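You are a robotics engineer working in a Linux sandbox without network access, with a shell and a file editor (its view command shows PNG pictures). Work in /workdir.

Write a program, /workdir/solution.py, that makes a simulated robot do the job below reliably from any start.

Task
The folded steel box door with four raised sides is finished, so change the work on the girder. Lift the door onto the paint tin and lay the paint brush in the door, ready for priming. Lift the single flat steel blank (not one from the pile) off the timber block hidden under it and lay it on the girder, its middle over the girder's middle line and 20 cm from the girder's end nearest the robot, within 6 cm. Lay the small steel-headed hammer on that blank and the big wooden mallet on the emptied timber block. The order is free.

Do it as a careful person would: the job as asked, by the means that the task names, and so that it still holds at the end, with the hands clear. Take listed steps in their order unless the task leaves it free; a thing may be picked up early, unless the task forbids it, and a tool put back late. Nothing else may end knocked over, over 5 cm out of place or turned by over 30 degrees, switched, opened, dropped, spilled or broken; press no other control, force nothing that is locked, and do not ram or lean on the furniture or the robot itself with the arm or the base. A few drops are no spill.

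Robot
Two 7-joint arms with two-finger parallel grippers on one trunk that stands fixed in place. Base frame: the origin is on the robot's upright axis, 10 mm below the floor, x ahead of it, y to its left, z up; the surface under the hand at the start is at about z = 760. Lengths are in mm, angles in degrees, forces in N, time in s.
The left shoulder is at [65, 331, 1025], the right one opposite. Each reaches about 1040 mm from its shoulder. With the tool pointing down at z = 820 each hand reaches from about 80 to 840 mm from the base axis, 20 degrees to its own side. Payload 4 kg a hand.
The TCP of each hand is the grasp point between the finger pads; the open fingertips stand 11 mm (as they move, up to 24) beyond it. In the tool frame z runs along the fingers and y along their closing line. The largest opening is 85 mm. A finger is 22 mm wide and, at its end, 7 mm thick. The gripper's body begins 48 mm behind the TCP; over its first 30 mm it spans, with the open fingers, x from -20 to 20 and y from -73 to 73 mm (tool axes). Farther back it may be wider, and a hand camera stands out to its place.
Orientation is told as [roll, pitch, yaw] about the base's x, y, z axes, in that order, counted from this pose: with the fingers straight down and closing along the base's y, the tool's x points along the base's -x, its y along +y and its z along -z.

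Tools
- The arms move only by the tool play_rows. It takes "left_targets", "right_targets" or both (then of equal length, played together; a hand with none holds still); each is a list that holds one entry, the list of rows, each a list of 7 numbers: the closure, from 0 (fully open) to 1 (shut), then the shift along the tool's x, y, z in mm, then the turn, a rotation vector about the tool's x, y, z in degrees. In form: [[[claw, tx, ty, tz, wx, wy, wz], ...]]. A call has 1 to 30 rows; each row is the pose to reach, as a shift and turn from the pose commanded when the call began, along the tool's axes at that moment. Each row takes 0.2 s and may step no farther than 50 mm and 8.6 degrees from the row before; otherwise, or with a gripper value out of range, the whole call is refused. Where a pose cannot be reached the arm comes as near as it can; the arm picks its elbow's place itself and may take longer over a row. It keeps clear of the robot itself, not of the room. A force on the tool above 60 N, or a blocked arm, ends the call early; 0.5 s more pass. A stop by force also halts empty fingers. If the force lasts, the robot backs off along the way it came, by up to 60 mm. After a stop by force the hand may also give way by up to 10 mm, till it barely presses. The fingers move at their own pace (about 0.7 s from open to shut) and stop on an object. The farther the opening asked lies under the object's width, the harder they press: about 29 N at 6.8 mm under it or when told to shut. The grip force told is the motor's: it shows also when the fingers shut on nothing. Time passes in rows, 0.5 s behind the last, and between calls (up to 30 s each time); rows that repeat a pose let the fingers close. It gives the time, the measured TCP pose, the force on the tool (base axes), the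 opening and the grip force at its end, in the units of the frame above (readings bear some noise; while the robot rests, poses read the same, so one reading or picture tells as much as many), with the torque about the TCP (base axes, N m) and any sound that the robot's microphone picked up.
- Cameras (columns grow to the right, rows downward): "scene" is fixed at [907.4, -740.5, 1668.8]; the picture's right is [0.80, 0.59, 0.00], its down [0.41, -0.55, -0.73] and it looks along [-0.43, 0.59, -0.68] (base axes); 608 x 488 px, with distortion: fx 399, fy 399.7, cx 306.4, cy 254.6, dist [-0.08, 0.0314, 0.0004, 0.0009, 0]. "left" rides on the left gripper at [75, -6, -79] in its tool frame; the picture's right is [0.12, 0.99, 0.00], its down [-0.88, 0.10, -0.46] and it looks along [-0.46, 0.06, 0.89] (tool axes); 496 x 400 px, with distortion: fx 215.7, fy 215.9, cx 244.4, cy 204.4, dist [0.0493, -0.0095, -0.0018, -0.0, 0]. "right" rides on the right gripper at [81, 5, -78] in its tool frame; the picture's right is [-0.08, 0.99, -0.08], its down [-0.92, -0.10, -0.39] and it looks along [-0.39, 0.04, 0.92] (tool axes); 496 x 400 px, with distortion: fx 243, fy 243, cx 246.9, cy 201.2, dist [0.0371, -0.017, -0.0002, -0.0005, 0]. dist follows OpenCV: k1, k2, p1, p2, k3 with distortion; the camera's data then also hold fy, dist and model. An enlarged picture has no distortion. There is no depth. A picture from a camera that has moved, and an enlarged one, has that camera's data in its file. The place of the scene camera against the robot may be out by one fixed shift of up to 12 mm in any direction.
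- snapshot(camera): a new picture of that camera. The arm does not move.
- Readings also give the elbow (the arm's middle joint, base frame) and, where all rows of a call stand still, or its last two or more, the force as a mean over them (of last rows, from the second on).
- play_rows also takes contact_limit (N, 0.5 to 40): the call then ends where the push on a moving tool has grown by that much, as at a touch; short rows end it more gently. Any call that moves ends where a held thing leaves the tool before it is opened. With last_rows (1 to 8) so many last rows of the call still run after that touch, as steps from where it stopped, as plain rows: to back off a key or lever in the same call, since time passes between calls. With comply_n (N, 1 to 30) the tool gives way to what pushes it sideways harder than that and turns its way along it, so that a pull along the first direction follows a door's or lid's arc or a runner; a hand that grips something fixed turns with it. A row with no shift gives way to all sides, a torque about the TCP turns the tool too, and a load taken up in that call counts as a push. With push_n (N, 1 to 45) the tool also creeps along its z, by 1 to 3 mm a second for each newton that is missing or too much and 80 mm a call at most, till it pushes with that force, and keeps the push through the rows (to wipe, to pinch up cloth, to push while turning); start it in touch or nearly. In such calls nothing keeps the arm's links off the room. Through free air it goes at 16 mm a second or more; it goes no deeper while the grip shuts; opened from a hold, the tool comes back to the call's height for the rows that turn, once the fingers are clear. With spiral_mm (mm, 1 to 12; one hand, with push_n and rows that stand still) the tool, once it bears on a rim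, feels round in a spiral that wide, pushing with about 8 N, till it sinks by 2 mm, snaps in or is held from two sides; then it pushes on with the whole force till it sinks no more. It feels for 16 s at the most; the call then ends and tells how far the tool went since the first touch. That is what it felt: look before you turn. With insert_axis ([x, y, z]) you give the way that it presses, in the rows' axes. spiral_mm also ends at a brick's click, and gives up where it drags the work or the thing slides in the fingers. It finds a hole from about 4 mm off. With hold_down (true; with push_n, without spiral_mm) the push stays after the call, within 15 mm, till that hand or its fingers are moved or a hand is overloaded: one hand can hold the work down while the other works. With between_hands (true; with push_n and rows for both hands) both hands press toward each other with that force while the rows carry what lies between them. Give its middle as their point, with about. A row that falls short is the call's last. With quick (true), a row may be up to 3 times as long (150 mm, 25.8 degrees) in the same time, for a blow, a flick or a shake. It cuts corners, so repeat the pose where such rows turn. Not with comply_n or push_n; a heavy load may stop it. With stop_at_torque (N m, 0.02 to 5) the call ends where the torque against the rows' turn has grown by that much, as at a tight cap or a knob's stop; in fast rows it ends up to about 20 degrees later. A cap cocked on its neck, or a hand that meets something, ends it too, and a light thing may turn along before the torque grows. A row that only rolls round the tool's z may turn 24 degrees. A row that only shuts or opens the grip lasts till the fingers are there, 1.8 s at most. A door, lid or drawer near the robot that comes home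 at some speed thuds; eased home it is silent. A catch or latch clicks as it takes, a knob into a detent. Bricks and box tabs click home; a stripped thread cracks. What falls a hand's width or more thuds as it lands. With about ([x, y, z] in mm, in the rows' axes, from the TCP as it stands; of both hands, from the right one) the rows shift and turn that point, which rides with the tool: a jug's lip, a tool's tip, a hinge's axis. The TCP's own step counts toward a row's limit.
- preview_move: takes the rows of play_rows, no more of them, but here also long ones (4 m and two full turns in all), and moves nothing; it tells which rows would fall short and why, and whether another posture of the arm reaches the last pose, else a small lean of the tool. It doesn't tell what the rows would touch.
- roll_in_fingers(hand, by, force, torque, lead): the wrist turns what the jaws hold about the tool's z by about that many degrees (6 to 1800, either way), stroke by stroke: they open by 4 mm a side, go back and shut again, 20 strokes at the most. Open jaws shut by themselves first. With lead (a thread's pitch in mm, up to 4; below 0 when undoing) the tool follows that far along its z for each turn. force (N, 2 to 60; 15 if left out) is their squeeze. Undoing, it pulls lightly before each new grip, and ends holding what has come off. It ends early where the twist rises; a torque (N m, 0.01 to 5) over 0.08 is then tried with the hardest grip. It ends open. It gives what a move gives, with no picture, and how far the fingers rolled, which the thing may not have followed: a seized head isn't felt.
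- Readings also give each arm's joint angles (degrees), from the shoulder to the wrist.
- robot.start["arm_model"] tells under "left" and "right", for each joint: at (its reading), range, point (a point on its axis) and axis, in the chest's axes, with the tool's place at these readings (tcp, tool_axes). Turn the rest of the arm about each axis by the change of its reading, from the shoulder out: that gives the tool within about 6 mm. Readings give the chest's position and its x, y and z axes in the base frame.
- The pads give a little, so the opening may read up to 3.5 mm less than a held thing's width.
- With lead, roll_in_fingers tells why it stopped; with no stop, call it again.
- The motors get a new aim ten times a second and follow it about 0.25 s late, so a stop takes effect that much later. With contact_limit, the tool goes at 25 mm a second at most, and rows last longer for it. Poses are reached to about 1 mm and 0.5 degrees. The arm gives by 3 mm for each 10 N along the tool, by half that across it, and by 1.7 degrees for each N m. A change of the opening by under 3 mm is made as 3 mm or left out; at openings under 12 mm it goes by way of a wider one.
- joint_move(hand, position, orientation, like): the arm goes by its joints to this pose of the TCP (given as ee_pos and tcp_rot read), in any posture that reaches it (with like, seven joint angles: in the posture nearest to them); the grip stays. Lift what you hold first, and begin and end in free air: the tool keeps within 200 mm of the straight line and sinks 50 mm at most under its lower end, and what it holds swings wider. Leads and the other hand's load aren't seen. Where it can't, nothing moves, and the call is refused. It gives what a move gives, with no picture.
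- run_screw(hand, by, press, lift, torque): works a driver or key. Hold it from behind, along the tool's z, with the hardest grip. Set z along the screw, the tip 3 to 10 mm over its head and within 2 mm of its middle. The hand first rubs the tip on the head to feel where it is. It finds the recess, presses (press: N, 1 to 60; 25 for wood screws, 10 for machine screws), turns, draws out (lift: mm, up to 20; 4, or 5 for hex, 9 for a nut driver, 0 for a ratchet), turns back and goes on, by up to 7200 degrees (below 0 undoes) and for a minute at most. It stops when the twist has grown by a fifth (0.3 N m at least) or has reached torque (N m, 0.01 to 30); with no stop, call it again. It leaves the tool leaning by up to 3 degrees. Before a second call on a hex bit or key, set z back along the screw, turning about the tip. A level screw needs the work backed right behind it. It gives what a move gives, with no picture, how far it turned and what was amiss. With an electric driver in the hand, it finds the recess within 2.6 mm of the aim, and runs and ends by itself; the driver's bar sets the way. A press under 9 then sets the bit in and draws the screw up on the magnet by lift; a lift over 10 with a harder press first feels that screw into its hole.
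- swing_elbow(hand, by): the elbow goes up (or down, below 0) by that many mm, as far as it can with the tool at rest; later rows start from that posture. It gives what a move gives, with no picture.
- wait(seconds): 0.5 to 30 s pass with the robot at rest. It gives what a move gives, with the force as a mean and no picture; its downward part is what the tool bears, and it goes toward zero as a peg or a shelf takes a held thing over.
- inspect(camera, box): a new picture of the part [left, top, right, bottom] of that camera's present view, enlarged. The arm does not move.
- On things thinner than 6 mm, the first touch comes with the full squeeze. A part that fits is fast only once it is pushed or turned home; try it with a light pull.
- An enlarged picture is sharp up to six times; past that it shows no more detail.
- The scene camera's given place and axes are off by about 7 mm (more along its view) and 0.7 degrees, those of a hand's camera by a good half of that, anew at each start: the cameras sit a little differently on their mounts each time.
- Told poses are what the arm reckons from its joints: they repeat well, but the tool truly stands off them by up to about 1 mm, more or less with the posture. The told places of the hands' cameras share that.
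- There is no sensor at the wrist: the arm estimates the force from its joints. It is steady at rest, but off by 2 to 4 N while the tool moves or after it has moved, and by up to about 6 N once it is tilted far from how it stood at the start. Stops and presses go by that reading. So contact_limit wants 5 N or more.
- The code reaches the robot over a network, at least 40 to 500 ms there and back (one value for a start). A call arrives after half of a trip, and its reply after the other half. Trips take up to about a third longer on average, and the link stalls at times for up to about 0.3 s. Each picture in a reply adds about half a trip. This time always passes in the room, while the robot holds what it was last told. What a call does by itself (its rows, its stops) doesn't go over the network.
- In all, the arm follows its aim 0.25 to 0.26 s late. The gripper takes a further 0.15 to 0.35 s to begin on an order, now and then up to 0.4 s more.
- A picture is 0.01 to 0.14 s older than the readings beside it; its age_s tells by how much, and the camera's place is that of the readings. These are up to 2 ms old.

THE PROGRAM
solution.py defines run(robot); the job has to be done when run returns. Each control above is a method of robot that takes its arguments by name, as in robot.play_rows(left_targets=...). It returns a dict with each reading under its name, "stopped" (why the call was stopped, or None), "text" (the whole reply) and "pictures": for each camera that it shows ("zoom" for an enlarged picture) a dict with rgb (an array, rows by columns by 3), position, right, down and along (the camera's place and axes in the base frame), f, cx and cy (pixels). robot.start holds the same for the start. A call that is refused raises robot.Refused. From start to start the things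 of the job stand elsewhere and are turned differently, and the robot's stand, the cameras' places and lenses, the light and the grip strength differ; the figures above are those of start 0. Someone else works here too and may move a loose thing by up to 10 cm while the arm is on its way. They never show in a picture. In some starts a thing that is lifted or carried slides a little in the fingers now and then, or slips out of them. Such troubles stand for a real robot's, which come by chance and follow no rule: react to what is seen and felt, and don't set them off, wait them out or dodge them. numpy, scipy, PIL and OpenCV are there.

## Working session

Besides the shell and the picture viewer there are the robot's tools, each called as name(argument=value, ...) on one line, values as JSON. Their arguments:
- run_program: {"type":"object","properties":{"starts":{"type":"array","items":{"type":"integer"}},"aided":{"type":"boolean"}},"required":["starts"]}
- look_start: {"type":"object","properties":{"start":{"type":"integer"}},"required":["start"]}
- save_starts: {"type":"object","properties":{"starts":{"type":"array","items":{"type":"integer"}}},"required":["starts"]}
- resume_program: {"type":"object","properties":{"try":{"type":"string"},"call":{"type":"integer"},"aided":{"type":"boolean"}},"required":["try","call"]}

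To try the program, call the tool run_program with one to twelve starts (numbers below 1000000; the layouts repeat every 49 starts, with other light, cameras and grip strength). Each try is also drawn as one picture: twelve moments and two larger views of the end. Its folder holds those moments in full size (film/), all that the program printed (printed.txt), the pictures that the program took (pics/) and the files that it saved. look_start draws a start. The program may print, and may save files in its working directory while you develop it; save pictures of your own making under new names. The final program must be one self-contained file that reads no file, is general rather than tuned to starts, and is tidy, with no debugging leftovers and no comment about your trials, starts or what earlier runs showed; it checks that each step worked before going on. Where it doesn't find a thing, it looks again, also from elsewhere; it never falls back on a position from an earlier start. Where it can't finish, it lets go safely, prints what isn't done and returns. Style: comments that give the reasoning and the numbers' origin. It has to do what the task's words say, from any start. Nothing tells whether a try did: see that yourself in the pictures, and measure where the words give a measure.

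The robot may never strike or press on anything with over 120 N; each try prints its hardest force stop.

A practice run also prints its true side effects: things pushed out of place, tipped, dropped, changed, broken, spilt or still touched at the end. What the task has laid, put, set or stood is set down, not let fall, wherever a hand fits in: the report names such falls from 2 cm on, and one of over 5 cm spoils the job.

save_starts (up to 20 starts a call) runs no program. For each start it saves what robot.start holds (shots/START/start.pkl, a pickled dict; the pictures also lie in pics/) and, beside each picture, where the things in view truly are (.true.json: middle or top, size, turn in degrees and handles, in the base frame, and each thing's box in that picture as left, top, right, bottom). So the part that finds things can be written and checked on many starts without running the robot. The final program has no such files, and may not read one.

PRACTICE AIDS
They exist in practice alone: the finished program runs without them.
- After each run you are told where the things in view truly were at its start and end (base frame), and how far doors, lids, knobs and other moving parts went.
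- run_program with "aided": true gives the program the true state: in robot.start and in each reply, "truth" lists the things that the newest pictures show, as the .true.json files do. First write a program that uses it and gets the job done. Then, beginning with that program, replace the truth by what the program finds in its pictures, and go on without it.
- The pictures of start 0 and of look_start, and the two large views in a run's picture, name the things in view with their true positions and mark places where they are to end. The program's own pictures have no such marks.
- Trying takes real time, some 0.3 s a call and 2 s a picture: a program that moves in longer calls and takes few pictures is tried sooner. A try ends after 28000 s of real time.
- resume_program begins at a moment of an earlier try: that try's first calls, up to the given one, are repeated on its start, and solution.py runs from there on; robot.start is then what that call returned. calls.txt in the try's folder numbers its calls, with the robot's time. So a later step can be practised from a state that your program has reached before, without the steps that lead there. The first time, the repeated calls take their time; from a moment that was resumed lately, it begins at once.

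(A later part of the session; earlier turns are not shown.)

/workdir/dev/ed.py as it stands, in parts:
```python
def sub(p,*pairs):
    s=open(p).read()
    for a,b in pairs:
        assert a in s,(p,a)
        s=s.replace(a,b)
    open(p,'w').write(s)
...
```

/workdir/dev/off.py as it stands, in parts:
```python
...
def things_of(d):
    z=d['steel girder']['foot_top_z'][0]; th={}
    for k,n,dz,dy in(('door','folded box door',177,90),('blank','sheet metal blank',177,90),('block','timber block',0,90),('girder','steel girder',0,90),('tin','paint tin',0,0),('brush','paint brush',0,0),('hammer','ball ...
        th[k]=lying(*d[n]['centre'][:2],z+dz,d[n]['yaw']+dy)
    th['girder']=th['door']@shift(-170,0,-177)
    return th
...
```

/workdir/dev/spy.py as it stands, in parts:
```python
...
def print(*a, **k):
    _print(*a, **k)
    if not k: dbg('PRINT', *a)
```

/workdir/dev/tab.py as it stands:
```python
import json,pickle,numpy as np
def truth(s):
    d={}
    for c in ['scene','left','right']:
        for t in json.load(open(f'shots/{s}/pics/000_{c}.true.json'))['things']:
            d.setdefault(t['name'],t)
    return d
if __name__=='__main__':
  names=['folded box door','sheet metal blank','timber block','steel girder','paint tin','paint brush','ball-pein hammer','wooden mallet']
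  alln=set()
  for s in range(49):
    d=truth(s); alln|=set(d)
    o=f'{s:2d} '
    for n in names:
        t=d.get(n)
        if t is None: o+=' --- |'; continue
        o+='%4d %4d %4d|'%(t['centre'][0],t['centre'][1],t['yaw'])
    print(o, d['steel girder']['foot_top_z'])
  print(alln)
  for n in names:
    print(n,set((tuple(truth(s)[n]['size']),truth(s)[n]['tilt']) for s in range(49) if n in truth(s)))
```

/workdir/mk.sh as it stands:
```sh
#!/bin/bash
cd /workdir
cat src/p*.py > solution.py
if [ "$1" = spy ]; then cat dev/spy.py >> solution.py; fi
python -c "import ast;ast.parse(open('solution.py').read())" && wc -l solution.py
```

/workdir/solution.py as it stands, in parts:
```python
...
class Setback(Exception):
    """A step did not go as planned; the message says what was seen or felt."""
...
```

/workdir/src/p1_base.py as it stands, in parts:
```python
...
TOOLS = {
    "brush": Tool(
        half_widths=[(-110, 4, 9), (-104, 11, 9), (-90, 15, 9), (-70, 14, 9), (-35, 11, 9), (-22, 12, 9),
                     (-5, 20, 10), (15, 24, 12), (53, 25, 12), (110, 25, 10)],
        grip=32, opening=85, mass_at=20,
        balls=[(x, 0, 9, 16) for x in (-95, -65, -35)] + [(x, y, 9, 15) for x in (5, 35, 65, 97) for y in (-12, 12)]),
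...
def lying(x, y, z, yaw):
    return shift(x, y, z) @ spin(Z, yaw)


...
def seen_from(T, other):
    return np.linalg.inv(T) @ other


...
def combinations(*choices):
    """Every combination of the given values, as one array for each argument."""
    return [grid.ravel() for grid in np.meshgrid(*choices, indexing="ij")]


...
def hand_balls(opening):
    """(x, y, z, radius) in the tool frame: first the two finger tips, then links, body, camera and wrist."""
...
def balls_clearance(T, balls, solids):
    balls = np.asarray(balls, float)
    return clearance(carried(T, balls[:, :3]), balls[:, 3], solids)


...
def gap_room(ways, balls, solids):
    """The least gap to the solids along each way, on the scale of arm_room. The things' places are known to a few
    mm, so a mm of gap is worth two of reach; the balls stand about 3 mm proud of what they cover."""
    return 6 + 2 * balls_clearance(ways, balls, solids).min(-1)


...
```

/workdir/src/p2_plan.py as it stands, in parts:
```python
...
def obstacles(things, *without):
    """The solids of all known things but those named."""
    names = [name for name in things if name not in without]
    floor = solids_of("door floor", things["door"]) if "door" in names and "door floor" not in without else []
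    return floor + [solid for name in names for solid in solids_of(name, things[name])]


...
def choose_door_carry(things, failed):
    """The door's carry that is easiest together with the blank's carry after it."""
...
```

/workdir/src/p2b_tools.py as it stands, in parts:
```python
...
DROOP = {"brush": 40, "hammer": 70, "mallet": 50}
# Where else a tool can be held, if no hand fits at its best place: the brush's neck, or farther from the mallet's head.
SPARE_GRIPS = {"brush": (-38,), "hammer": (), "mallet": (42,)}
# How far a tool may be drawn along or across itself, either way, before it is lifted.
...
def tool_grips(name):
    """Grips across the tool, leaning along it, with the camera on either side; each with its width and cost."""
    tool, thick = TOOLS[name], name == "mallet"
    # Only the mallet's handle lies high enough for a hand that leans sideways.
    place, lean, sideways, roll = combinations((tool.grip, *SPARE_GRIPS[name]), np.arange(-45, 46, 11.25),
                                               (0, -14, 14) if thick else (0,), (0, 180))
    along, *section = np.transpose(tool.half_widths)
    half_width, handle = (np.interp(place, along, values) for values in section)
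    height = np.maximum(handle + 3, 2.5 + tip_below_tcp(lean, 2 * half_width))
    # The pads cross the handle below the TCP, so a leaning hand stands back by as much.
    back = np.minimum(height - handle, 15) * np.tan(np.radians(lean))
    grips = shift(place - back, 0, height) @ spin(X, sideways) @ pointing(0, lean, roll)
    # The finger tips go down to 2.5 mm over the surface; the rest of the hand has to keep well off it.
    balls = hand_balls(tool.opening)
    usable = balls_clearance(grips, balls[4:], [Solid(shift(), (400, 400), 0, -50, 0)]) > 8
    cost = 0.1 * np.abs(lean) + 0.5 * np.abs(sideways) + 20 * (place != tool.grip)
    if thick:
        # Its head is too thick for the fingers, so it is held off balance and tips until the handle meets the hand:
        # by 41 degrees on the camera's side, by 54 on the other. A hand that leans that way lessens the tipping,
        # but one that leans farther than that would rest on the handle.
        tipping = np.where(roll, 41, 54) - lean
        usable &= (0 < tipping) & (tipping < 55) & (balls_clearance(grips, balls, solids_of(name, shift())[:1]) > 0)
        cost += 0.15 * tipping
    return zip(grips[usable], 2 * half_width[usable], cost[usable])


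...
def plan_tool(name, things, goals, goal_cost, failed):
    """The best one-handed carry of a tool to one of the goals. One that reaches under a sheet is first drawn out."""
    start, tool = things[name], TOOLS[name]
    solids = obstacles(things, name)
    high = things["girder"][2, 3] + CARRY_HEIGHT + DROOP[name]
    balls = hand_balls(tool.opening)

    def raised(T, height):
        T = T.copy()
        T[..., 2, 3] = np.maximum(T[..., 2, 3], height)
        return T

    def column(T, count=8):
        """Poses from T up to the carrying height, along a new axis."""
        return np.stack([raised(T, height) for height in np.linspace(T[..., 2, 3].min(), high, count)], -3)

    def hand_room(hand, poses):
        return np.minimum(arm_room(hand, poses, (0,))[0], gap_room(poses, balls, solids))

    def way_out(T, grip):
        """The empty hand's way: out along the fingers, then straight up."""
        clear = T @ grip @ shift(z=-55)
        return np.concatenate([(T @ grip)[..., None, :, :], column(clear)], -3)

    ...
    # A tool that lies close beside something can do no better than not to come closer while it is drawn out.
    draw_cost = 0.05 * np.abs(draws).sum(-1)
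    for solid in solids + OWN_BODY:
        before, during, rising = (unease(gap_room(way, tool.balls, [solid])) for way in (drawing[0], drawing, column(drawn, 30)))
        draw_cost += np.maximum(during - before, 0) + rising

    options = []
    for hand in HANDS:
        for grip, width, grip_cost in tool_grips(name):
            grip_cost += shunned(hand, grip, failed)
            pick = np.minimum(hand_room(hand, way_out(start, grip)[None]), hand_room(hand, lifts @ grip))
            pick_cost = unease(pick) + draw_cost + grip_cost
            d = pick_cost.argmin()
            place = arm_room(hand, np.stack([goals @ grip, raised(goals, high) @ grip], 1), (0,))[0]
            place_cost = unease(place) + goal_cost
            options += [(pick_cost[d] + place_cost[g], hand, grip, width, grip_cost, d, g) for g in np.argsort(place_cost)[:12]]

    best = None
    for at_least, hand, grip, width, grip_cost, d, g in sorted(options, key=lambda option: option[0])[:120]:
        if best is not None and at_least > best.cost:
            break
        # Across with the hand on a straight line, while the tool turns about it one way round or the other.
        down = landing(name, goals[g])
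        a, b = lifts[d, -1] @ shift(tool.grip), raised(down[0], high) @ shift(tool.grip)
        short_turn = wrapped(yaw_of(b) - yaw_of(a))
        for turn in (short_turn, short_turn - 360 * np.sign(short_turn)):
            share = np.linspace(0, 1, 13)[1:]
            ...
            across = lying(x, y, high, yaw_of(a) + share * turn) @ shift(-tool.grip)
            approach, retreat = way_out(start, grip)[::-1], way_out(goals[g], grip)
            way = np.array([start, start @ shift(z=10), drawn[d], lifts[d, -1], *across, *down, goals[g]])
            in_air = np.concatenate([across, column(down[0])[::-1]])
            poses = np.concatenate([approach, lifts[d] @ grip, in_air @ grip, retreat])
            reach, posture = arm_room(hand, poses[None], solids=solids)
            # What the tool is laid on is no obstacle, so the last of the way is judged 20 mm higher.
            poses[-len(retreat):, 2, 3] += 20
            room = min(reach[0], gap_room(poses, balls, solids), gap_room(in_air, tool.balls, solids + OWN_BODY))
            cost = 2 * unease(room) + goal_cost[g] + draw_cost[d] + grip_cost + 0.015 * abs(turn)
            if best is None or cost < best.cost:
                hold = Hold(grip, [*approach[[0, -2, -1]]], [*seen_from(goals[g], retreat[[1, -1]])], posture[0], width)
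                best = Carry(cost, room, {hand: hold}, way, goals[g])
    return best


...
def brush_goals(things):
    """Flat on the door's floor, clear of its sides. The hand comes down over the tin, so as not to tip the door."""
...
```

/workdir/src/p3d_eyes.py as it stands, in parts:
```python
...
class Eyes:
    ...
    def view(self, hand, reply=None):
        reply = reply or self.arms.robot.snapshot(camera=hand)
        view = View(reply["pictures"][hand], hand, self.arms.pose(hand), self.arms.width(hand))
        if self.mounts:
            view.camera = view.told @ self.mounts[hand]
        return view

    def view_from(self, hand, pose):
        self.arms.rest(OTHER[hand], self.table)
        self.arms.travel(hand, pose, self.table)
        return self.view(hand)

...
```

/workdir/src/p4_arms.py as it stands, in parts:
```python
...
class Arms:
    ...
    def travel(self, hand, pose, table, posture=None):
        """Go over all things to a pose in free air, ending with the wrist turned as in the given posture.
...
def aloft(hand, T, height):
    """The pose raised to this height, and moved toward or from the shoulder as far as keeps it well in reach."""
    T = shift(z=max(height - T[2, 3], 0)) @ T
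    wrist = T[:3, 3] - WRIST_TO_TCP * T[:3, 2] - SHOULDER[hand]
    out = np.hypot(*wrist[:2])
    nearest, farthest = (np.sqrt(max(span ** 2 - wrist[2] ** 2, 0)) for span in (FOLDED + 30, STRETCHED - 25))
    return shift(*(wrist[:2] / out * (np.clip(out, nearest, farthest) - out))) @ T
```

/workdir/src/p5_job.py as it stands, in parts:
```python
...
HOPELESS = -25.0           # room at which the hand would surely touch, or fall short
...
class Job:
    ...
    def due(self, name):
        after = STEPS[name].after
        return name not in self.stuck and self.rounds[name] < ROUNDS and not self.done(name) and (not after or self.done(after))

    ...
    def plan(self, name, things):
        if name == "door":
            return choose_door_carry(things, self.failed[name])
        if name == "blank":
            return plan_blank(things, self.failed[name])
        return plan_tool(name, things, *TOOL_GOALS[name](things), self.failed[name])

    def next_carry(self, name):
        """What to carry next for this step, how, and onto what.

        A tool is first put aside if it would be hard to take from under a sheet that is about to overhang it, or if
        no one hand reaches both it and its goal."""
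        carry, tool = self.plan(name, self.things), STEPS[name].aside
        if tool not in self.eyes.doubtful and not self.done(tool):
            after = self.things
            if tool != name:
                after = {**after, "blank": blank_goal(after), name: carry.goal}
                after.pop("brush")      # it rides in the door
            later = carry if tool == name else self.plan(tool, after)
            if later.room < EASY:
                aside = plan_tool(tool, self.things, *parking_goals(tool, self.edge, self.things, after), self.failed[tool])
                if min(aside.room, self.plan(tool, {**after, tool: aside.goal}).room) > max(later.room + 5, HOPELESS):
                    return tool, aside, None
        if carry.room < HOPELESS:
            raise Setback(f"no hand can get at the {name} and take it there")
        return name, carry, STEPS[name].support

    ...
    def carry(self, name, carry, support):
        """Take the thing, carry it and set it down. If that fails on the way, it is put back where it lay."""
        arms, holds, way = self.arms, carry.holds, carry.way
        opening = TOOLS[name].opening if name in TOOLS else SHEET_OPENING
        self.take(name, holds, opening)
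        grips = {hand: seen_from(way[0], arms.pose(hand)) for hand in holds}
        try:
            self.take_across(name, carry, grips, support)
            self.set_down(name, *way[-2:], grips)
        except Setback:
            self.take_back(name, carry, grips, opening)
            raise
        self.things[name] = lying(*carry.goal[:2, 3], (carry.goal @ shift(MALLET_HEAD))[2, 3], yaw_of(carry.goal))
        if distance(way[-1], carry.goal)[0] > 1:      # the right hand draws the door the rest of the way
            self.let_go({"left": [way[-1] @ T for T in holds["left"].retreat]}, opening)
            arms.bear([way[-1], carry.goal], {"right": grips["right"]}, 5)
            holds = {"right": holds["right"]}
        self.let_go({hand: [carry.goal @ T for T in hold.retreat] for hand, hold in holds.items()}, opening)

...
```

```bash
cd /workdir && cat src/p2_plan.py; cat dev/t10.py; cat dev/ed.py
```

```text
# ---------------------------------------------------------------- planning the carries
# One hand's share of a carry. grip: the tool's pose in the thing's frame. approach: poses from free air
# into the grip. retreat: the way out again, in the thing's frame. posture: joint angles to begin in.
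# width: that of the thing between the fingers, which for the sheets is 1 mm.
Hold = namedtuple("Hold", "grip approach retreat posture width", defaults=[1.0])
# way: the thing's poses from where it lies to where it is set down; the last leg goes by feel. goal: where it is to end.
Carry = namedtuple("Carry", "cost room holds way goal")

SHEET_OPENING = 34.0       # fingers apart round a sheet: 15 mm a side for errors of sight
SHEET_LIFT = 45.0          # clears girder, block and tin even with a droop of 5 degrees
LANDING = 35.0             # from this height on, a thing is lowered by feel
FINGER_HALF_WIDTH = 11.0


def obstacles(things, *without):
    """The solids of all known things but those named."""
    names = [name for name in things if name not in without]
    floor = solids_of("door floor", things["door"]) if "door" in names and "door floor" not in without else []
    return floor + [solid for name in names for solid in solids_of(name, things[name])]


def level_way(start, goal, lift, bulge=0.0, steps=4):
    """Up by `lift`, across while turning (bowed away from the robot by `bulge`) and down onto the goal."""
    share = np.linspace(0, 1, steps + 1)
    place = start[:3, 3] + share[:, None] * (goal[:3, 3] - start[:3, 3])
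    yaw = yaw_of(start) + share * wrapped(yaw_of(goal) - yaw_of(start))
    height = max(start[2, 3], goal[2, 3]) + lift
    across = lying(place[:, 0] + bulge * np.sin(np.pi * share), place[:, 1], height, yaw)
    return np.array([start, *across, shift(z=LANDING) @ goal, goal])


def finger_tip(opening):
    """How far the tips stand beyond the TCP; they swing forward as the fingers close."""
    return np.interp(opening, (0, 40, 70, 85), (24, 22, 16, 11))


def tip_below_tcp(lean, opening=0):
    lean = np.radians(np.abs(lean))
    return finger_tip(opening) * np.cos(lean) + FINGER_HALF_WIDTH * np.sin(lean)


def shunned(hand, grips, failed):
    """An extra cost for grips turned within 8 degrees of a failed hold, so that a new try differs from the last."""
    turns = [holds[hand].grip[:3, :3] for holds in failed if hand in holds]
    return 25 * sum(np.linalg.norm(grips[..., :3, :3] - turn, axis=(-2, -1)) < 0.2 for turn in turns)


def door_grips(hand):
    """Pinches from above on this hand's long side of the door, and their places along that side.

    Leaning the tool lengthens the arm's reach. The hand's body then comes down toward the rim behind the
    fingers, so a leaning pinch sits higher, and beyond 45 degrees only where the body is past the door's end."""
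    along, lean, roll = combinations(np.arange(-135, 136, 15.0), (-15, 0, 15, 25, 35, 45, 55), (0, 180))
    height = np.maximum(5 + tip_below_tcp(lean), np.interp(lean, (35, 45), (30, 36)))
    to_end = DOOR[0] + along
    over_end_rim = height - RIM + (to_end * np.cos(np.radians(lean)) - 20) / np.sin(np.radians(np.maximum(lean, 1)))
    usable = (over_end_rim > 4) & ((roll == 0) | (lean <= 25)) & ((lean <= 45) | (to_end <= 65))
    grips = shift(along, SIDE[hand] * (DOOR[1] - 0.5), height) @ pointing(0, lean, roll)
    return grips[usable], along[usable], lean[usable]


def plan_door(door, goal, things, failed):
    """Two pinches that bring the door from where it lies to the goal.

    The left arm cannot reach every place of the tin. Then the door is set down on the tin short of the goal,
    toward the left shoulder, and the right hand draws it the rest of the way."""
    toward_left = (SHOULDER["left"] - goal[:3, 3]) * [1, 1, 0]
    toward_left /= np.linalg.norm(toward_left)
    solids = obstacles(things, "door")
    best = None
    for short in (0, 25, 50, 75, 100, 125, 150):
        way = level_way(door, shift(*(short * toward_left)) @ goal, SHEET_LIFT)
        rated = {}
        for hand in HANDS:
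            grips, along, lean = door_grips(hand)
            # In and out along the fingers, a little back toward the robot so that the reach does not grow.
            above = shift(-45, 0, 25) @ grips @ shift(z=-75)
            clear = grips @ shift(z=-75)
            end = goal if hand == "right" else way[-1]
            poses = [door @ above, door @ clear, *(T @ grips for T in way), end @ grips, end @ clear]
            poses = np.stack(poses, 1)
            room, posture = arm_room(hand, poses, solids=solids)
            room = np.minimum(room, gap_room(poses, hand_balls(SHEET_OPENING), solids))
            cost = unease(room) + 0.12 * np.abs(lean) + shunned(hand, grips, failed)
            rated[hand] = cost, room, along, grips, poses, posture
        # The weight hangs best on the line between the hands; 40 mm off it asks 5 N of each grip.
        off_line = np.abs(rated["left"][2][:, None] + rated["right"][2]) / 2
        cost = rated["left"][0][:, None] + rated["right"][0] + 0.006 * off_line ** 2 + 0.5 * short
        picks = dict(zip(HANDS, np.unravel_index(cost.argmin(), cost.shape)))
        if best is None or cost.min() < best.cost:
            holds = {}
            for hand, i in picks.items():
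                grips, poses, posture = rated[hand][3:]
                holds[hand] = Hold(grips[i], [*poses[i, :3]], [grips[i] @ shift(z=-75)], posture[i])
            best = Carry(cost.min(), min(rated[hand][1][i] for hand, i in picks.items()), holds, way, goal)
        if best.cost < 0.5 * (short + 25):
            break
    return best


def round_about(T, shifts, turns):
    """The pose shifted along x and y and turned about the upright through it, in every combination."""
    x, y, turn = combinations(shifts, shifts, turns)
    return lying(T[0, 3] + x, T[1, 3] + y, T[2, 3], turn) @ shift(*-T[:3, 3]) @ T


def blank_goal(things):
    """Where the task wants the blank's middle."""
    return things["girder"] @ shift(BLANK_FROM_END, 0, TRESTLE)


def blank_grips(hand, near=None):
    """Level grips on this hand's side of the blank: all over it, or finely spaced near the given one.

    Each comes with its way out: clear of the sheet, up past its edge, and on up to over the grip."""
    s, outline = SIDE[hand], blank_outline()
    if near is None:      # the fingers close along the upright, and the camera is on the side away from the sheet
        x, y, heading = combinations(np.r_[-170:-90:10, -90:151:30], np.arange(115, 190, 10.0), np.arange(-20, 101, 10.0))
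        grips = lying(x, s * y, 0.5, -s * heading) @ spin(Y, 90) @ spin(Z, 90 * s)
    else:
        grips = round_about(near, np.arange(-12, 13, 4.0), np.arange(-9, 10, 3.0))
    pad = [(u, 0, w) for u in (-11, 11) for w in (-10, 22)]
    fingers = [(u, 0, w) for u in (-20, 20) for w in (-40, -20)] + pad
    corners = np.array([(-46, -200), (-55, -130), (-55, -92), (-38, -78), (-20, -76), (-20, -48), (20, -48),
                        (20, -76), (105, -76), (105, -125)], float)
    body = [(u, 0, w) for a, b in zip(corners, corners[1:]) for u, w in np.linspace(a, b, 4)]

    def depth(T, points):
        return inside(outline, carried(T, points)[..., :2])

    grips = grips[(depth(grips, pad).min(-1) > 1) & (depth(grips, body).max(-1) < -8)]
    pairs = []
    for bearing in (-35, 0, 35, 70):        # out along the fingers, or askew
        step = -(spin(Z, -s * bearing) @ grips)[:, :3, 2]
        way_out = shift(*np.moveaxis(step[:, None] * np.arange(10, 131, 10.0)[:, None], -1, 0)) @ grips[:, None]
        free = depth(way_out, fingers).max(-1) < -13
        first = free.argmax(-1)
        grazes = np.logical_or.accumulate(depth(way_out, body).max(-1) > -7, 1)
        rows = np.arange(len(grips))
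        pairs.append(np.stack([grips, way_out[rows, first]], 1)[free.any(-1) & ~grazes[rows, first]])
    pairs = np.concatenate(pairs)
    up, hover = shift(z=40) @ pairs[:, 1:], shift(z=150) @ pairs[:, :1]
    return np.concatenate([pairs, up, 0.6 * up + 0.4 * hover, hover], 1)


class BlankPlanner:
    """Plans the blank's carry. Girder, block and door leave little room for level hands, so they mostly take the
    two near corners. What does not depend on the door is worked out once, so that many places of the door can be
    weighed against the room they leave."""

    # (lift, bulge). A level hand reaches 69 mm below its fingers and has to pass over block, girder and door. A
    # higher or more bowed way keeps the wrists from coming too near their shoulders.
    WAYS = ((100, 0), (130, 0), (130, 60), (130, 120), (200, 120), (200, 180))

    def __init__(self, things, failed=(), near=None):
        """Takes a coarse choice of all goals and grips, or a fine choice of those near a given carry."""
        self.start = things["blank"]
        self.solids, self.block = obstacles(things, "blank", "door"), solids_of("block", things["block"])
        self.balls = hand_balls(SHEET_OPENING)
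        asked = blank_goal(things)
        if near is None:
            dx, dy, yaw = combinations((-28, -14, 0, 14, 28), (-16, 0, 16), np.arange(-37.5, 41, 7.5))
            goals = asked @ lying(dx, dy, 0, yaw)
        else:
            goals = round_about(near.goal, np.arange(-12, 13, 6.0), np.arange(-6, 7, 3.0))
        # Of the 60 mm allowed, up to 35 are spent on room for the hands; the rest is kept for errors.
        self.goals = goals[np.linalg.norm((goals - asked)[:, :2, 3], axis=-1) < 35]
        off = seen_from(asked, self.goals)
        self.goal_cost = off[:, :2, 3] ** 2 @ (0.012, 0.025) + 0.15 * np.abs(yaw_of(off))
        if "mallet" in things:      # a hand still has to come down past the blank onto its handle
            handle = seen_from(self.goals, things["mallet"] @ shift(TOOLS["mallet"].grip))[:, :2, 3]
            self.goal_cost += unease(-inside(blank_outline(), handle) - 45)
        self.grips, self.grip_cost, self.room = {}, {}, {}
        for hand in HANDS:
            grips = blank_grips(hand, near and near.holds[hand].grip)
            at_start = self.room_at(hand, self.start, grips, (0, -30, 30))
            keep = np.argsort(-at_start)[:max(60, (at_start > 12).sum())]
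            grips, rooms = grips[keep], []
            for goal in self.goals:
                halfway = [level_way(self.start, goal, *way, 2)[2] @ grips[:, :1, :, :] for way in self.WAYS[::5]]
                between_ends = np.max([arm_room(hand, poses, (0,))[0] for poses in halfway], 0)
                rooms.append(np.min([at_start[keep], between_ends, self.room_at(hand, goal, grips, (0,))], 0))
            self.grips[hand], self.room[hand] = grips, np.array(rooms)
            # With a lever of over 150 mm, the sheet's weight begins to prise a weak grip open.
            lever = np.maximum(-grips[:, 0, 0, 3], 0)
            self.grip_cost[hand] = 0.1 * lever + 0.01 * np.maximum(lever - 150, 0) ** 2 + shunned(hand, grips[:, 0], failed)

    def room_at(self, hand, blank, grips, swivels):
        """The room of each grip, its way out and its way up."""
        poses = blank @ grips[:, :-1]
        return np.minimum(gap_room(poses, self.balls, self.solids), arm_room(hand, poses, swivels, self.block)[0])

    def estimate(self, door):
        """For each goal: the cost that does not depend on the grips, and the least cost of each grip."""
        solids, outline = [Solid(door, DOOR, 0, 0, RIM)], blank_outline()
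        rim = [(*p, 0, 0) for a, b in zip(outline, np.roll(outline, -1, 0)) for p in np.linspace(a, b, 6)[:-1]]
        beside_door = [gap_room(goal @ self.grips["right"][:, :2], self.balls, solids) for goal in self.goals]
        room = dict(self.room, right=np.minimum(self.room["right"], beside_door))
        fixed = self.goal_cost + unease(gap_room(self.goals[:, None], rim, solids))
        return fixed, {hand: unease(room[hand]) + self.grip_cost[hand] for hand in HANDS}

    def least_cost(self, door):
        fixed, cost = self.estimate(door)
        return (fixed + cost["left"].min(1) + cost["right"].min(1)).min()

    def plan(self, door):
        """The best carry with the door at this pose."""
        fixed, cost = self.estimate(door)
        at_least = fixed + cost["left"].min(1) + cost["right"].min(1)
        solids = self.solids + [Solid(door, DOOR, 0, 0, RIM)]
        best = None
        for g, (lift, bulge) in itertools.product(np.argsort(at_least)[:40], self.WAYS):
            detour = 0.04 * (lift - 100 + bulge)
            if best is not None and at_least[g] + detour > best.cost:
                continue
            way = level_way(self.start, self.goals[g], lift, bulge, 6)
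            total, least, holds = fixed[g] + detour, np.inf, {}
            for hand in HANDS:
                few = np.argsort(cost[hand][g])[:30]
                grips = self.grips[hand][few]
                approach = way[0] @ grips[:, ::-1]
                poses = np.concatenate([approach, way[1:-1] @ grips[:, :1], way[-1] @ grips], 1)
                room, posture = arm_room(hand, poses, solids=solids)
                room = np.minimum(room, gap_room(poses, self.balls, solids))
                price = unease(room) + self.grip_cost[hand][few]
                i = price.argmin()
                total, least = total + price[i], min(least, room[i])
                holds[hand] = Hold(grips[i, 0], [*approach[i]], [*grips[i, 1:]], posture[i])
            if best is None or total < best.cost:
                best = Carry(total, least, holds, way, self.goals[g])
        return best


def plan_blank(things, failed):
    coarse = BlankPlanner(things, failed).plan(things["door"])
    return BlankPlanner(things, failed, near=coarse).plan(things["door"])


def door_goals(things):
    """Poses of the door on the tin, and what each costs. Its turn is free. It is set off the tin's middle, away
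    from the girder, only for room, and by no more than half the lid's radius."""
    tin, along = things["tin"], yaw_of(things["girder"])
    yaw, off = combinations(np.arange(-48, 25, 8.0), (0, 18, 36))
    goals = lying(*tin[:3, 3], along) @ lying(0, -off, TIN_HEIGHT, yaw)
    return goals, 0.1 * np.abs(yaw) + 0.035 * off ** 2


def choose_door_carry(things, failed):
    """The door's carry that is easiest together with the blank's carry after it."""
    planner = BlankPlanner(things) if "blank" in things else None
    goals, costs = door_goals(things)
    best, best_cost = None, np.inf
    floor = planner.least_cost(shift(z=-1000)) if planner else 0
    for i in np.argsort(costs):
        if costs[i] + floor > best_cost:
            break
        total = costs[i] + (planner.least_cost(goals[i]) if planner else 0)
        if total < best_cost:
            carry = plan_door(things["door"], goals[i], things, failed)
            if total + carry.cost < best_cost:
                best, best_cost = carry, total + carry.cost
    return best
"""brush displaced by 5..10 cm or dropped along its way: room of the plans"""
exec(open('dev/t8.py').read().split("if __name__")[0])
rng=np.random.default_rng(int(sys.argv[1])); R=float(sys.argv[2])
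for s in range(int(sys.argv[1]),49,2):
    th=off.things_of(truth(s)); o=''
    for k in range(4):
        job=job_for(dict(th))
        while True:
            a=rng.uniform(0,6.283); r=rng.uniform(0.5,1)*R; T=shift(r*np.cos(a),r*np.sin(a))@th['brush']@spin(Z,rng.uniform(-1,1)*(10 if R<=100 else 180))
            if balls_clearance(T,TOOLS['brush'].balls,obstacles(th,'brush'))>0 and seen_from(th['girder'],T)[0,3]>job.edge-40: break
        job.things['brush']=T
        try:
            n,c,sup=job.next_carry('brush'); o+=' %s%.0f'%('' if sup else 'P',c.room)
            if c.room<5: o+=str(seen_from(th['girder'],T)[:2,3].round())
        except Setback: o+=' X'+str(seen_from(th['girder'],T)[:2,3].round())
    print(s,o,end=' |',flush=True)
def sub(p,*pairs):
    s=open(p).read()
    for a,b in pairs:
        assert a in s,(p,a)
        s=s.replace(a,b)
    open(p,'w').write(s)
def cut(p,a,b,new):
    s=open(p).read(); i=s.index(a); j=s.index(b,i) if b else len(s)
    open(p,'w').write(s[:i]+new+s[j:])
```

```bash
cd /workdir && export OMP_NUM_THREADS=1 && cp -r src src_bak7 && cat dev/t8.py && python - <<'E'
import sys; sys.path.insert(0,'dev')
from ed import sub
sub('src/p3d_eyes.py',
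 ("        self.arms.travel(hand, pose, self.table)\n        return self.view(hand)",
  "        self.arms.travel(hand, aloft(hand, pose, 0), self.table)      # a view need not be exact, but has to be in reach\n        return self.view(hand)"))
sub('src/p2_plan.py',
 ('''# One hand's share of a carry. grip''','''SHEET_OPENING = 34.0       # fingers apart round a sheet: 15 mm a side for errors of sight
SHEET_LIFT = 45.0          # clears girder, block and tin even with a droop of 5 degrees
LANDING = 35.0             # from this height on, a thing is lowered by feel
FINGER_HALF_WIDTH = 11.0

# One hand's share of a carry. grip'''),
 ('''# width: that of the thing between the fingers, which for the sheets is 1 mm.
Hold = namedtuple("Hold", "grip approach retreat posture width", defaults=[1.0])''',
  '''# width: that of the thing between the fingers, which for the sheets is 1 mm. opening: their gap on the way in and out.
Hold = namedtuple("Hold", "grip approach retreat posture width opening", defaults=[1.0, SHEET_OPENING])'''),
 ('''Carry = namedtuple("Carry", "cost room holds way goal")

SHEET_OPENING = 34.0       # fingers apart round a sheet: 15 mm a side for errors of sight
SHEET_LIFT = 45.0          # clears girder, block and tin even with a droop of 5 degrees
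LANDING = 35.0             # from this height on, a thing is lowered by feel
FINGER_HALF_WIDTH = 11.0
''','''Carry = namedtuple("Carry", "cost room holds way goal")
'''))
sub('src/p2b_tools.py',
 ('''# Where else a tool can be held, if no hand fits at its best place: the brush's neck, or farther from the mallet's head.
SPARE_GRIPS = {"brush": (-38,), "hammer": (), "mallet": (42,)}''',
  '''# Where else a tool can be held, and from what opening, if no hand fits at its best place: at the brush's slim neck, or
# farther from the mallet's head.
SPARE_GRIPS = {"brush": [(-38, 54)], "hammer": [], "mallet": [(42, 70)]}'''),
 ('''each with its width and cost."""''','''each with width, opening and cost."""'''),
 ('''    place, lean, sideways, roll = combinations((tool.grip, *SPARE_GRIPS[name]), np.arange(-45, 46, 11.25),
                                               (0, -14, 14) if thick else (0,), (0, 180))
''','''    places = np.array([(tool.grip, tool.opening), *SPARE_GRIPS[name]])
    spare, lean, sideways, roll = combinations(range(len(places)), np.arange(-45, 46, 11.25),
                                               (0, -14, 14) if thick else (0,), (0, 180))
    place, opening = places[spare].T
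'''),
 ('''    # Only the mallet's handle lies high enough for a hand that leans sideways.
    places = np.array([(tool.grip, tool.opening), *SPARE_GRIPS[name]])
''','''    places = np.array([(tool.grip, tool.opening), *SPARE_GRIPS[name]])
    # Only the mallet's handle lies high enough for a hand that leans sideways.
'''),
 ("20 * (place != tool.grip)","20 * spare"),
 ("zip(grips[usable], 2 * half_width[usable], cost[usable])","zip(grips[usable], 2 * half_width[usable], opening[usable], cost[usable])"),
 ('''DROOP[name]
    balls = hand_balls(tool.opening)
''','''DROOP[name]
'''),
 ("def hand_room(hand, poses):","def hand_room(hand, poses, opening):"),
 ("gap_room(poses, balls, solids))\n\n    def way_out","gap_room(poses, hand_balls(opening), solids))\n\n    def way_out"),
 ("for grip, width, grip_cost in tool_grips(name):","for grip, width, opening, grip_cost in tool_grips(name):"),
 ("hand_room(hand, way_out(start, grip)[None]), hand_room(hand, lifts @ grip))","hand_room(hand, way_out(start, grip)[None], opening), hand_room(hand, lifts @ grip, opening))"),
 ("            options += [(pick_cost[d] + place_cost[g], hand, grip, width, grip_cost, d, g) for g in np.argsort(place_cost)[:12]]",
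  "            options += [(pick_cost[d] + place_cost[g], hand, grip, width, opening, grip_cost, d, g)\n                        for g in np.argsort(place_cost)[:12]]"),
 ("for at_least, hand, grip, width, grip_cost, d, g in","for at_least, hand, grip, width, opening, grip_cost, d, g in"),
 ("room = min(reach[0], gap_room(poses, balls, solids),","room = min(reach[0], gap_room(poses, hand_balls(opening), solids),"),
 ("posture[0], width)","posture[0], width, opening)"))
sub('src/p5_job.py',
 ("        opening = TOOLS[name].opening if name in TOOLS else SHEET_OPENING\n","        opening = max(hold.opening for hold in holds.values())\n"))
E
./mk.sh
```

```text
"""whole job planned offline on true layouts"""
import sys; sys.path.insert(0,'dev')
import off,glob,time,types
from tab import truth
for f in sorted(glob.glob('src/p*.py')): exec(compile(open(f).read(),f,'exec'))
def job_for(th):
    start={h+'_grip_width':85 for h in HANDS}
    job=Job(types.SimpleNamespace(start=start)); job.things.update(th); job.eyes.table=th['girder'][2,3]
    job.edge=min(seen_from(th['girder'],weight_of(n,th[n]))[0,3] for n in TOOLS)
    return job
def plan_all(job):
    o='';low=99
    for step in STEPS:
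        for _ in range(3):
            try: n,c,sup=job.next_carry(step)
            except Setback as e: o+=f' | {step} HOPELESS'; low=-99; break
            o+=' | %s%s %s %.0f'%('' if sup else 'PARK ',n[:2],''.join(h[0] for h in c.holds) if n in TOOLS else '',c.room); low=min(low,c.room)
            if n in TOOLS and distance(c.way[1],c.way[2])[0]>1: o+=' d%.0f,%.0f'%tuple(seen_from(c.way[0],c.way[2])[:2,3]+.01)
            if n=='door': job.things['brush']=c.goal@seen_from(job.things['door'],job.things['brush']); o+=' s%.0f'%distance(c.goal,c.way[-1])[0]
            job.things[n]=lying(*c.goal[:2,3],(c.goal@shift(MALLET_HEAD))[2,3],yaw_of(c.goal))
            if sup: break
    return low,o
if __name__=='__main__':
    for s in [int(a) for a in sys.argv[1:]] or range(49):
        t=time.time(); low,o=plan_all(job_for(off.things_of(truth(s)))); print(s,'%.0fs'%(time.time()-t),o,flush=True)
1739 solution.py
```

```bash
cd /workdir && export OMP_NUM_THREADS=1 && cat > dev/t11.py <<'E'
"""brush fallen anywhere near the door: room now, and after the door has gone"""
exec(open('dev/t8.py').read().split("if __name__")[0])
rng=np.random.default_rng(int(sys.argv[1]))
for s in range(int(sys.argv[1]),49,4):
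    th=off.things_of(truth(s)); o=''
    door=choose_door_carry(th,[]).goal
    for k in range(6):
        while True:
            T=th['girder']@lying(rng.uniform(-200,100),rng.uniform(-350,250),0,rng.uniform(-180,180))
            if balls_clearance(T,TOOLS['brush'].balls,obstacles(th,'brush'))>0: break
        t=dict(th,brush=T)
        r=plan_tool('brush',t,*brush_goals(t),[]).room; o+=' %.0f'%r
        if r<10:
            t['door']=door; o+='>%.0f'%plan_tool('brush',t,*brush_goals(t),[]).room+str(seen_from(th['girder'],T)[:2,3].round())
    print(s,o,flush=True)
E
(timeout 560 python dev/t11.py 0 > /tmp/a.txt &  timeout 560 python dev/t11.py 1 > /tmp/b.txt; wait); cat /tmp/a.txt /tmp/b.txt
```

```text
0  52 47 -18>-15[ 81. 140.] 56 30 49
4  56 56 -27>-27[-54. 184.] 55 54 55
8  36 52 56 37 50 -35>-35[-68. 223.]
12  -7>2[-51. -32.] 59 10>-13[  80. -281.] -58>-59[ 78. 231.] -57>-71[ 59. 239.] -59>-53[ 41. 204.]
16  52 49 52 12 43 -16>-15[-76. 141.]
20  -15>36[  88. -128.] 55 36 55 52 -56>-32[ 88. 205.]
24  55 52 49 49 45 49
28  -1>-1[  18. -297.] -21>-14[ 30. 199.] 19 50 5>5[-56. 138.] -31>-20[ 98. 119.]
32  -18>-18[-103.  128.] 49 -36>-12[ 23. 161.] -22>-22[ 11. 143.] 52 49
36  50 32 47 55 48 56
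40  52 49 52 49 52 34
44  49 -34>-34[ 15. 238.] 55 52 -25>-19[  2. 106.] -3>40[-44. -72.]
48  52 13 46 -38>-23[ 13. 156.] -18>-15[ 63. 187.] 55
1  44 -36>23[  85. -163.] 56 -5>28[-101.  123.] 56 56
5  52 52 -2>34[-47. -43.] -49>-54[ 58. 176.] 26 -50>-12[ 48. 181.]
9  10>56[  49. -312.] 55 35 55 32 56
13  27 52 55 -29>-12[-24. 154.] 52 55
17  43 24 -40>-25[  52. -116.] 26 -38>-30[-52. 233.] -9>-6[ 100. -193.]
21  36 -13>11[-91. 106.] 55 17 34 56
25  52 55 51 52 -57>-57[ 54. 213.] 52
29  55 49 33 22 52 14
33  52 52 52 34 55 55
37  41 55 49 52 52 52
41  49 52 -33>-17[ 44. 204.] 49 52 33
45  -38>-25[ 83. 137.] 52 49 51 52 49
```

```bash
cd /workdir && export OMP_NUM_THREADS=1 && python - <<'E'
import sys; sys.path.insert(0,'dev')
from ed import sub
sub('src/p5_job.py',
 ('''        if carry.room < HOPELESS:
''','''        if name == "brush" and carry.room < 0 and self.due("door"):
            if self.plan(name, {**self.things, "door": self.plan("door", self.things).goal}).room > carry.room + 5:
                raise Setback("the door is in the way, and goes first")
        if carry.room < HOPELESS:
'''))
E
./mk.sh spy && cat dev/inject.py >> solution.py && echo "DROP = {'brush':[1]}; COUNT[0]=2" >> solution.py; (timeout 560 python dev/t8.py $(seq 0 2 48) > /tmp/a.txt &  timeout 560 python dev/t8.py $(seq 1 2 47) > /tmp/b.txt; wait); cat /tmp/a.txt /tmp/b.txt | sort -n
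```

```text
1821 solution.py
0 28s  | br l 52 | do  51 s0 | bl  32 | ha l 59 | ma l 58
1 46s  | br l 44 | do  35 s100 | bl  57 | ha l 51 d40,0 | ma l 73
2 31s  | br l 52 | do  31 s0 | bl  20 | ha r 59 d0,35 | ma l 50
3 25s  | br l 49 | do  52 s0 | bl  34 | ha r 23 | ma l 67
4 40s  | br r 55 | do  40 s25 | bl  37 | ha r 59 | ma l 52
5 39s  | br r 52 d40,0 | do  24 s0 | bl  46 | ha r 44 d40,0 | ma l 65
6 21s  | br l 49 | do  54 s0 | bl  35 | ha l 59 | ma l 67
7 48s  | br l 55 | do  37 s75 | bl  39 | ha l 54 | ma l 70
8 30s  | br r 56 | do  53 s0 | bl  31 | ha r 58 d0,35 | ma l 70
9 67s  | br l 55 | PARK ha r 71 | do  35 s50 | bl  46 | ha l 59 | ma l 33
10 27s  | br r 46 d0,35 | do  52 s0 | bl  44 | ha l 59 d-40,0 | ma l 68
11 29s  | br l 52 | do  45 s0 | bl  24 | ha r 40 | ma l 50
12 44s  | br r 56 | do  29 s100 | bl  44 | ha r 27 d40,0 | ma l 73
13 32s  | br r 55 | do  52 s0 | bl  35 | ha r 59 | ma l 43 d0,-35
14 28s  | br r 27 | do  29 s0 | bl  37 | ha l 28 d80,0 | ma l 64
15 34s  | br l 33 d0,35 | PARK ha r 47 | do  52 s0 | bl  30 | ha r 41 | ma l 67
16 35s  | br l 43 | PARK ha r 92 | do  55 s0 | bl  20 | ha l 57 | ma l 52
17 22s  | br l 52 | do  70 s0 | bl  28 | ha l 57 | ma l 62
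18 30s  | br r 55 | do  48 s0 | bl  28 | ha r 59 | ma l 64
19 21s  | br l 49 | do  53 s0 | bl  17 | ha r 48 d0,70 | ma l 57
20 29s  | br r 52 | do  50 s0 | bl  13 | ha r 23 | ma l 54
21 55s  | br l 56 | PARK ha r 81 | do  28 s25 | bl  43 | ha l 56 | ma l 50
22 63s  | br r 56 d0,35 | PARK ha r 87 | do  38 s25 | bl  39 | ha l 59 | ma l 51
23 33s  | br l 49 | do  33 s0 | bl  28 | ha l 59 | ma l 19 d130,0
24 27s  | br l 49 | do  42 s0 | bl  24 | ha l 59 | ma l 20 d0,-35
25 34s  | br r 55 | do  23 s25 | bl  24 | ha l 50 | ma l 51
26 34s  | br r 55 | do  30 s0 | bl  37 | ha r 58 d-130,0 | ma l 63
27 28s  | br l 52 d0,35 | do  51 s0 | bl  45 | ha l 59 | ma l 54
28 45s  | br r 52 | do  26 s100 | bl  45 | ha r 33 d-40,0 | ma l 73
29 30s  | br l 43 | PARK ha r 84 | do  57 s0 | bl  25 | ha l 59 | ma l 48 d40,0
30 29s  | br l 52 | PARK ha r 81 | do  80 s0 | bl  17 | ha l 57 | ma l 65
32 21s  | br l 49 | do  52 s0 | bl  16 | ha r 59 d-80,0 | ma l 54
```

run_program(starts=[21,8,40], aided=true)

```text
start 21: the program ran to its end; ended at 1222 s after 437 calls; force stops 0; side effects: brush was dropped, not set down; picture: runs/033_start21/film.png
truly, at the start (base frame, mm): folded box door middle [790.0, -13.0, 933.0], turned -87.0 degrees; paint tin middle [784.0, -495.0, 834.0], turned 121.0 degrees; paint brush middle [373.0, -238.0, 764.0], turned -128.0 degrees; sheet metal blank middle [673.0, 362.0, 933.0], turned -87.0 degrees; steel girder middle [1424.0, 19.0, 844.0], turned -87.0 degrees; ball-pein hammer middle [500.0, -423.0, 767.0], turned 176.0 degrees; wooden mallet middle [371.0, 271.0, 787.0], turned -67.0 degrees; timber block middle [673.0, 362.0, 844.0], turned -87.0 degrees; lock end hem of the seventh blank middle [452.0, 352.0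, 933.0], turned to 0.0 degrees (shut 0.0, open 90.0); lock end flange of the seventh blank middle [482.0, 353.0, 933.0], turned to 0.0 degrees (shut 0.0, open 90.0); lock end hem of the folded box door middle [622.0, -20.0, 973.0], turned to 172.0 degrees (shut 0.0, open 90.0); lock end flange of the folded box door middle [621.0, -20.0, 955.0], turned to 90.0 degrees (shut 0.0, open 90.0); right side hem of the seventh blank middle [682.0, 172.0, 933.0], turned to 0.0 degrees (shut 0.0, open 90.0); right side flange of the seventh blank middle [680.0, 201.0, 933.0], turned to 0.0 degrees (shut 0.0, open 90.0)
truly, at the end (base frame, mm): folded box door middle [780.0, -495.0, 914.0], turned -118.0 degrees; paint tin middle [784.0, -495.0, 834.0], turned 121.0 degrees; paint brush middle [618.0, -480.0, 967.0], turned -100.0 degrees; sheet metal blank middle [833.0, -9.0, 933.0], turned -87.0 degrees; steel girder middle [1424.0, 19.0, 844.0], turned -87.0 degrees; ball-pein hammer middle [806.0, 1.0, 945.0], turned -28.0 degrees; wooden mallet middle [594.0, 353.0, 953.0], turned -5.0 degrees; timber block middle [673.0, 362.0, 844.0], turned -87.0 degrees; lock end hem of the folded box door middle [632.0, -416.0, 954.0], turned to 172.0 degrees (shut 0.0, open 90.0); lock end flange of the folded box door middle [631.0, -416.0, 936.0], turned to 90.0 degrees (shut 0.0, open 90.0); right side hem of the folded box door middle [715.0, -617.0, 954.0], turned to 172.1 degrees (shut 0.0, open 90.0)
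truly, parts that move: lock end hem of the seventh blank turns from 0 (shut) to 90 (open) degrees: 0 at the start, 0 to 0 on the way, -0 at the end; lock end flange of the seventh blank turns from 0 (shut) to 90 (open) degrees: 0 at the start, 0 to 0 on the way, -0 at the end; lock end hem of the folded box door turns from 0 (shut) to 90 (open) degrees: 172 at the start, 172 to 172 on the way, 172 at the end; lock end flange of the folded box door turns from 0 (shut) to 90 (open) degrees: 90 at the start, 90 to 90 on the way, 90 at the end; right side hem of the seventh blank turns from 0 (shut) to 90 (open) degrees: 0 at the start, 0 to 0 on the way, -0 at the end; right side flange of the seventh blank turns from 0 (shut) to 90 (open) degrees: 0 at the start, 0 to 0 on the way, 0 at the end; left side flange of the seventh blank turns from 0 (shut) to 90 (open) degrees: -0 at the start, -0 to -0 on the way, 0 at the end; left side hem of the seventh blank turns from 0 (shut) to 90 (open) degrees: -0 at the start, -0 to -0 on the way, -0 at the end
While moving the brush: it slipped out of the fingers.
Cannot get the brush in the door for now: the brush was not found.
Cannot get the brush in the door for now: the brush was not found.
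Cannot get the brush in the door for now: the brush was not found.
Cannot get the brush in the door for now: the brush was not found.
Not done: the brush in the door.

start 8: the program ran to its end; ended at 994 s after 343 calls; force stops 0; side effects: brush was dropped, not set down; paint brush was let fall 11 cm into its place; picture: runs/033_start8/film.png
truly, at the start (base frame, mm): folded box door middle [750.0, 68.0, 936.0], turned -84.0 degrees; paint tin middle [852.0, -309.0, 837.0], turned 26.0 degrees; paint brush middle [442.0, -20.0, 767.0], turned -39.0 degrees; sheet metal blank middle [613.0, 436.0, 936.0], turned -84.0 degrees; steel girder middle [1382.0, 134.0, 847.0], turned -84.0 degrees; ball-pein hammer middle [536.0, -486.0, 770.0], turned 41.0 degrees; wooden mallet middle [368.0, 449.0, 790.0], turned -87.0 degrees; timber block middle [613.0, 436.0, 847.0], turned -84.0 degrees; lock end hem of the folded box door middle [583.0, 51.0, 976.0], turned to 172.0 degrees (shut 0.0, open 90.0); lock end flange of the folded box door middle [582.0, 51.0, 958.0], turned to 90.0 degrees (shut 0.0, open 90.0); lock end hem of the seventh blank middle [393.0, 414.0, 936.0], turned to 0.0 degrees (shut 0.0, open 90.0); lock end flange of the seventh blank middle [422.0, 417.0, 936.0], turned to 0.0 degrees (shut 0.0, open 90.0); right side hem of the folded box door middle [764.0, -69.0, 976.0], turned to 172.0 degrees (shut 0.0, open 90.0); right side flange of the folded box door middle [764.0, -70.0, 959.0], turned to 90.0 degrees (shut 0.0, open 90.0); right side hem of the seventh blank middle [632.0, 247.0, 936.0], turned to 0.0 degrees (shut 0.0, open 90.0); right side flange of the seventh blank middle [629.0, 276.0, 936.0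], turned to 0.0 degrees (shut 0.0, open 90.0)
truly, at the end (base frame, mm): folded box door middle [851.0, -307.0, 917.0], turned -85.0 degrees; paint brush middle [760.0, -341.0, 950.0], turned -10.0 degrees; sheet metal blank middle [786.0, 72.0, 936.0], turned -81.0 degrees; steel girder middle [1382.0, 134.0, 847.0], turned -84.0 degrees; ball-pein hammer middle [765.0, 63.0, 948.0], turned 36.0 degrees; wooden mallet middle [523.0, 423.0, 955.0], turned -2.0 degrees; timber block middle [613.0, 436.0, 847.0], turned -84.0 degrees
truly, parts that move: lock end hem of the folded box door turns from 0 (shut) to 90 (open) degrees: 172 at the start, 172 to 172 on the way, 172 at the end; lock end flange of the folded box door turns from 0 (shut) to 90 (open) degrees: 90 at the start, 90 to 90 on the way, 90 at the end; lock end hem of the seventh blank turns from 0 (shut) to 90 (open) degrees: 0 at the start, 0 to 0 on the way, -0 at the end; lock end flange of the seventh blank turns from 0 (shut) to 90 (open) degrees: 0 at the start, 0 to 0 on the way, -0 at the end; right side hem of the folded box door turns from 0 (shut) to 90 (open) degrees: 172 at the start, 172 to 172.1 on the way, 172.1 at the end; right side flange of the folded box door turns from 0 (shut) to 90 (open) degrees: 90 at the start, 90 to 90 on the way, 90 at the end; right side hem of the seventh blank turns from 0 (shut) to 90 (open) degrees: 0 at the start, 0 to 0 on the way, -0 at the end; right side flange of the seventh blank turns from 0 (shut) to 90 (open) degrees: 0 at the start, 0 to 0 on the way, -0 at the end
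While moving the brush: it slipped out of the fingers.
Cannot get the brush in the door for now: the brush was not found.
All five things are seen in their places.

start 40: the program ran to its end; ended at 789 s after 259 calls; force stops 0; side effects: none; picture: runs/033_start40/film.png
truly, at the start (base frame, mm): folded box door middle [686.0, 72.0, 922.0], turned -96.0 degrees; paint tin middle [676.0, -443.0, 823.0], turned -63.0 degrees; paint brush middle [359.0, 2.0, 752.0], turned 156.0 degrees; sheet metal blank middle [624.0, 459.0, 922.0], turned -96.0 degrees; steel girder middle [1319.0, 12.0, 833.0], turned -96.0 degrees; ball-pein hammer middle [411.0, -320.0, 756.0], turned 45.0 degrees; wooden mallet middle [494.0, 304.0, 776.0], turned 174.0 degrees; timber block middle [624.0, 459.0, 833.0], turned -96.0 degrees; lock end hem of the folded box door middle [519.0, 88.0, 962.0], turned to 172.0 degrees (shut 0.0, open 90.0); lock end flange of the folded box door middle [518.0, 88.0, 944.0], turned to 90.0 degrees (shut 0.0, open 90.0); right side hem of the folded box door middle [673.0, -65.0, 962.0], turned to 172.0 degrees (shut 0.0, open 90.0); right side flange of the folded box door middle [673.0, -66.0, 944.0], turned to 90.0 degrees (shut 0.0, open 90.0); right side hem of the seventh blank middle [606.0, 270.0, 922.0], turned to 0.0 degrees (shut 0.0, open 90.0); right side flange of the seventh blank middle [608.0, 299.0, 922.0], turned to 0.0 degrees (shut 0.0, open 90.0); lock end hem of the seventh blank middle [405.0, 481.0, 922.0], turned to 0.0 degrees (shut 0.0, open 90.0); lock end flange of the seventh blank middle [434.0, 478.0, 922.0], turned to 0.0 degrees (shut 0.0, open 90.0)
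truly, at the end (base frame, mm): folded box door middle [677.0, -442.0, 903.0], turned -128.0 degrees; paint brush middle [674.0, -443.0, 912.0], turned -143.0 degrees; sheet metal blank middle [722.0, 68.0, 922.0], turned -93.0 degrees; steel girder middle [1319.0, 12.0, 833.0], turned -96.0 degrees; ball-pein hammer middle [678.0, 59.0, 934.0], turned -156.0 degrees; wooden mallet middle [535.0, 477.0, 941.0], turned -21.0 degrees; timber block middle [624.0, 459.0, 833.0], turned -96.0 degrees; right side hem of the folded box door middle [592.0, -550.0, 943.0], turned to 172.0 degrees (shut 0.0, open 90.0); right side flange of the folded box door middle [591.0, -551.0, 925.0], turned to 90.0 degrees (shut 0.0, open 90.0); lock end hem of the folded box door middle [545.0, -338.0, 943.0], turned to 172.0 degrees (shut 0.0, open 90.0); lock end flange of the folded box door middle [544.0, -338.0, 925.0], turned to 90.0 degrees (shut 0.0, open 90.0)
truly, parts that move: lock end hem of the folded box door turns from 0 (shut) to 90 (open) degrees: 172 at the start, 172 to 172 on the way, 172 at the end; lock end flange of the folded box door turns from 0 (shut) to 90 (open) degrees: 90 at the start, 90 to 90 on the way, 90 at the end; right side hem of the folded box door turns from 0 (shut) to 90 (open) degrees: 172 at the start, 172 to 172 on the way, 172 at the end; right side flange of the folded box door turns from 0 (shut) to 90 (open) degrees: 90 at the start, 90 to 90 on the way, 90 at the end; right side hem of the seventh blank turns from 0 (shut) to 90 (open) degrees: 0 at the start, 0 to 0 on the way, -0 at the end; right side flange of the seventh blank turns from 0 (shut) to 90 (open) degrees: 0 at the start, 0 to 0 on the way, -0 at the end; lock end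 hem of the seventh blank turns from 0 (shut) to 90 (open) degrees: 0 at the start, 0 to 0 on the way, -0 at the end; lock end flange of the seventh blank turns from 0 (shut) to 90 (open) degrees: 0 at the start, 0 to 0 on the way, -0 at the end
While moving the brush: it slipped out of the fingers.
While moving the brush: it slipped out of the fingers.
All five things are seen in their places.
```

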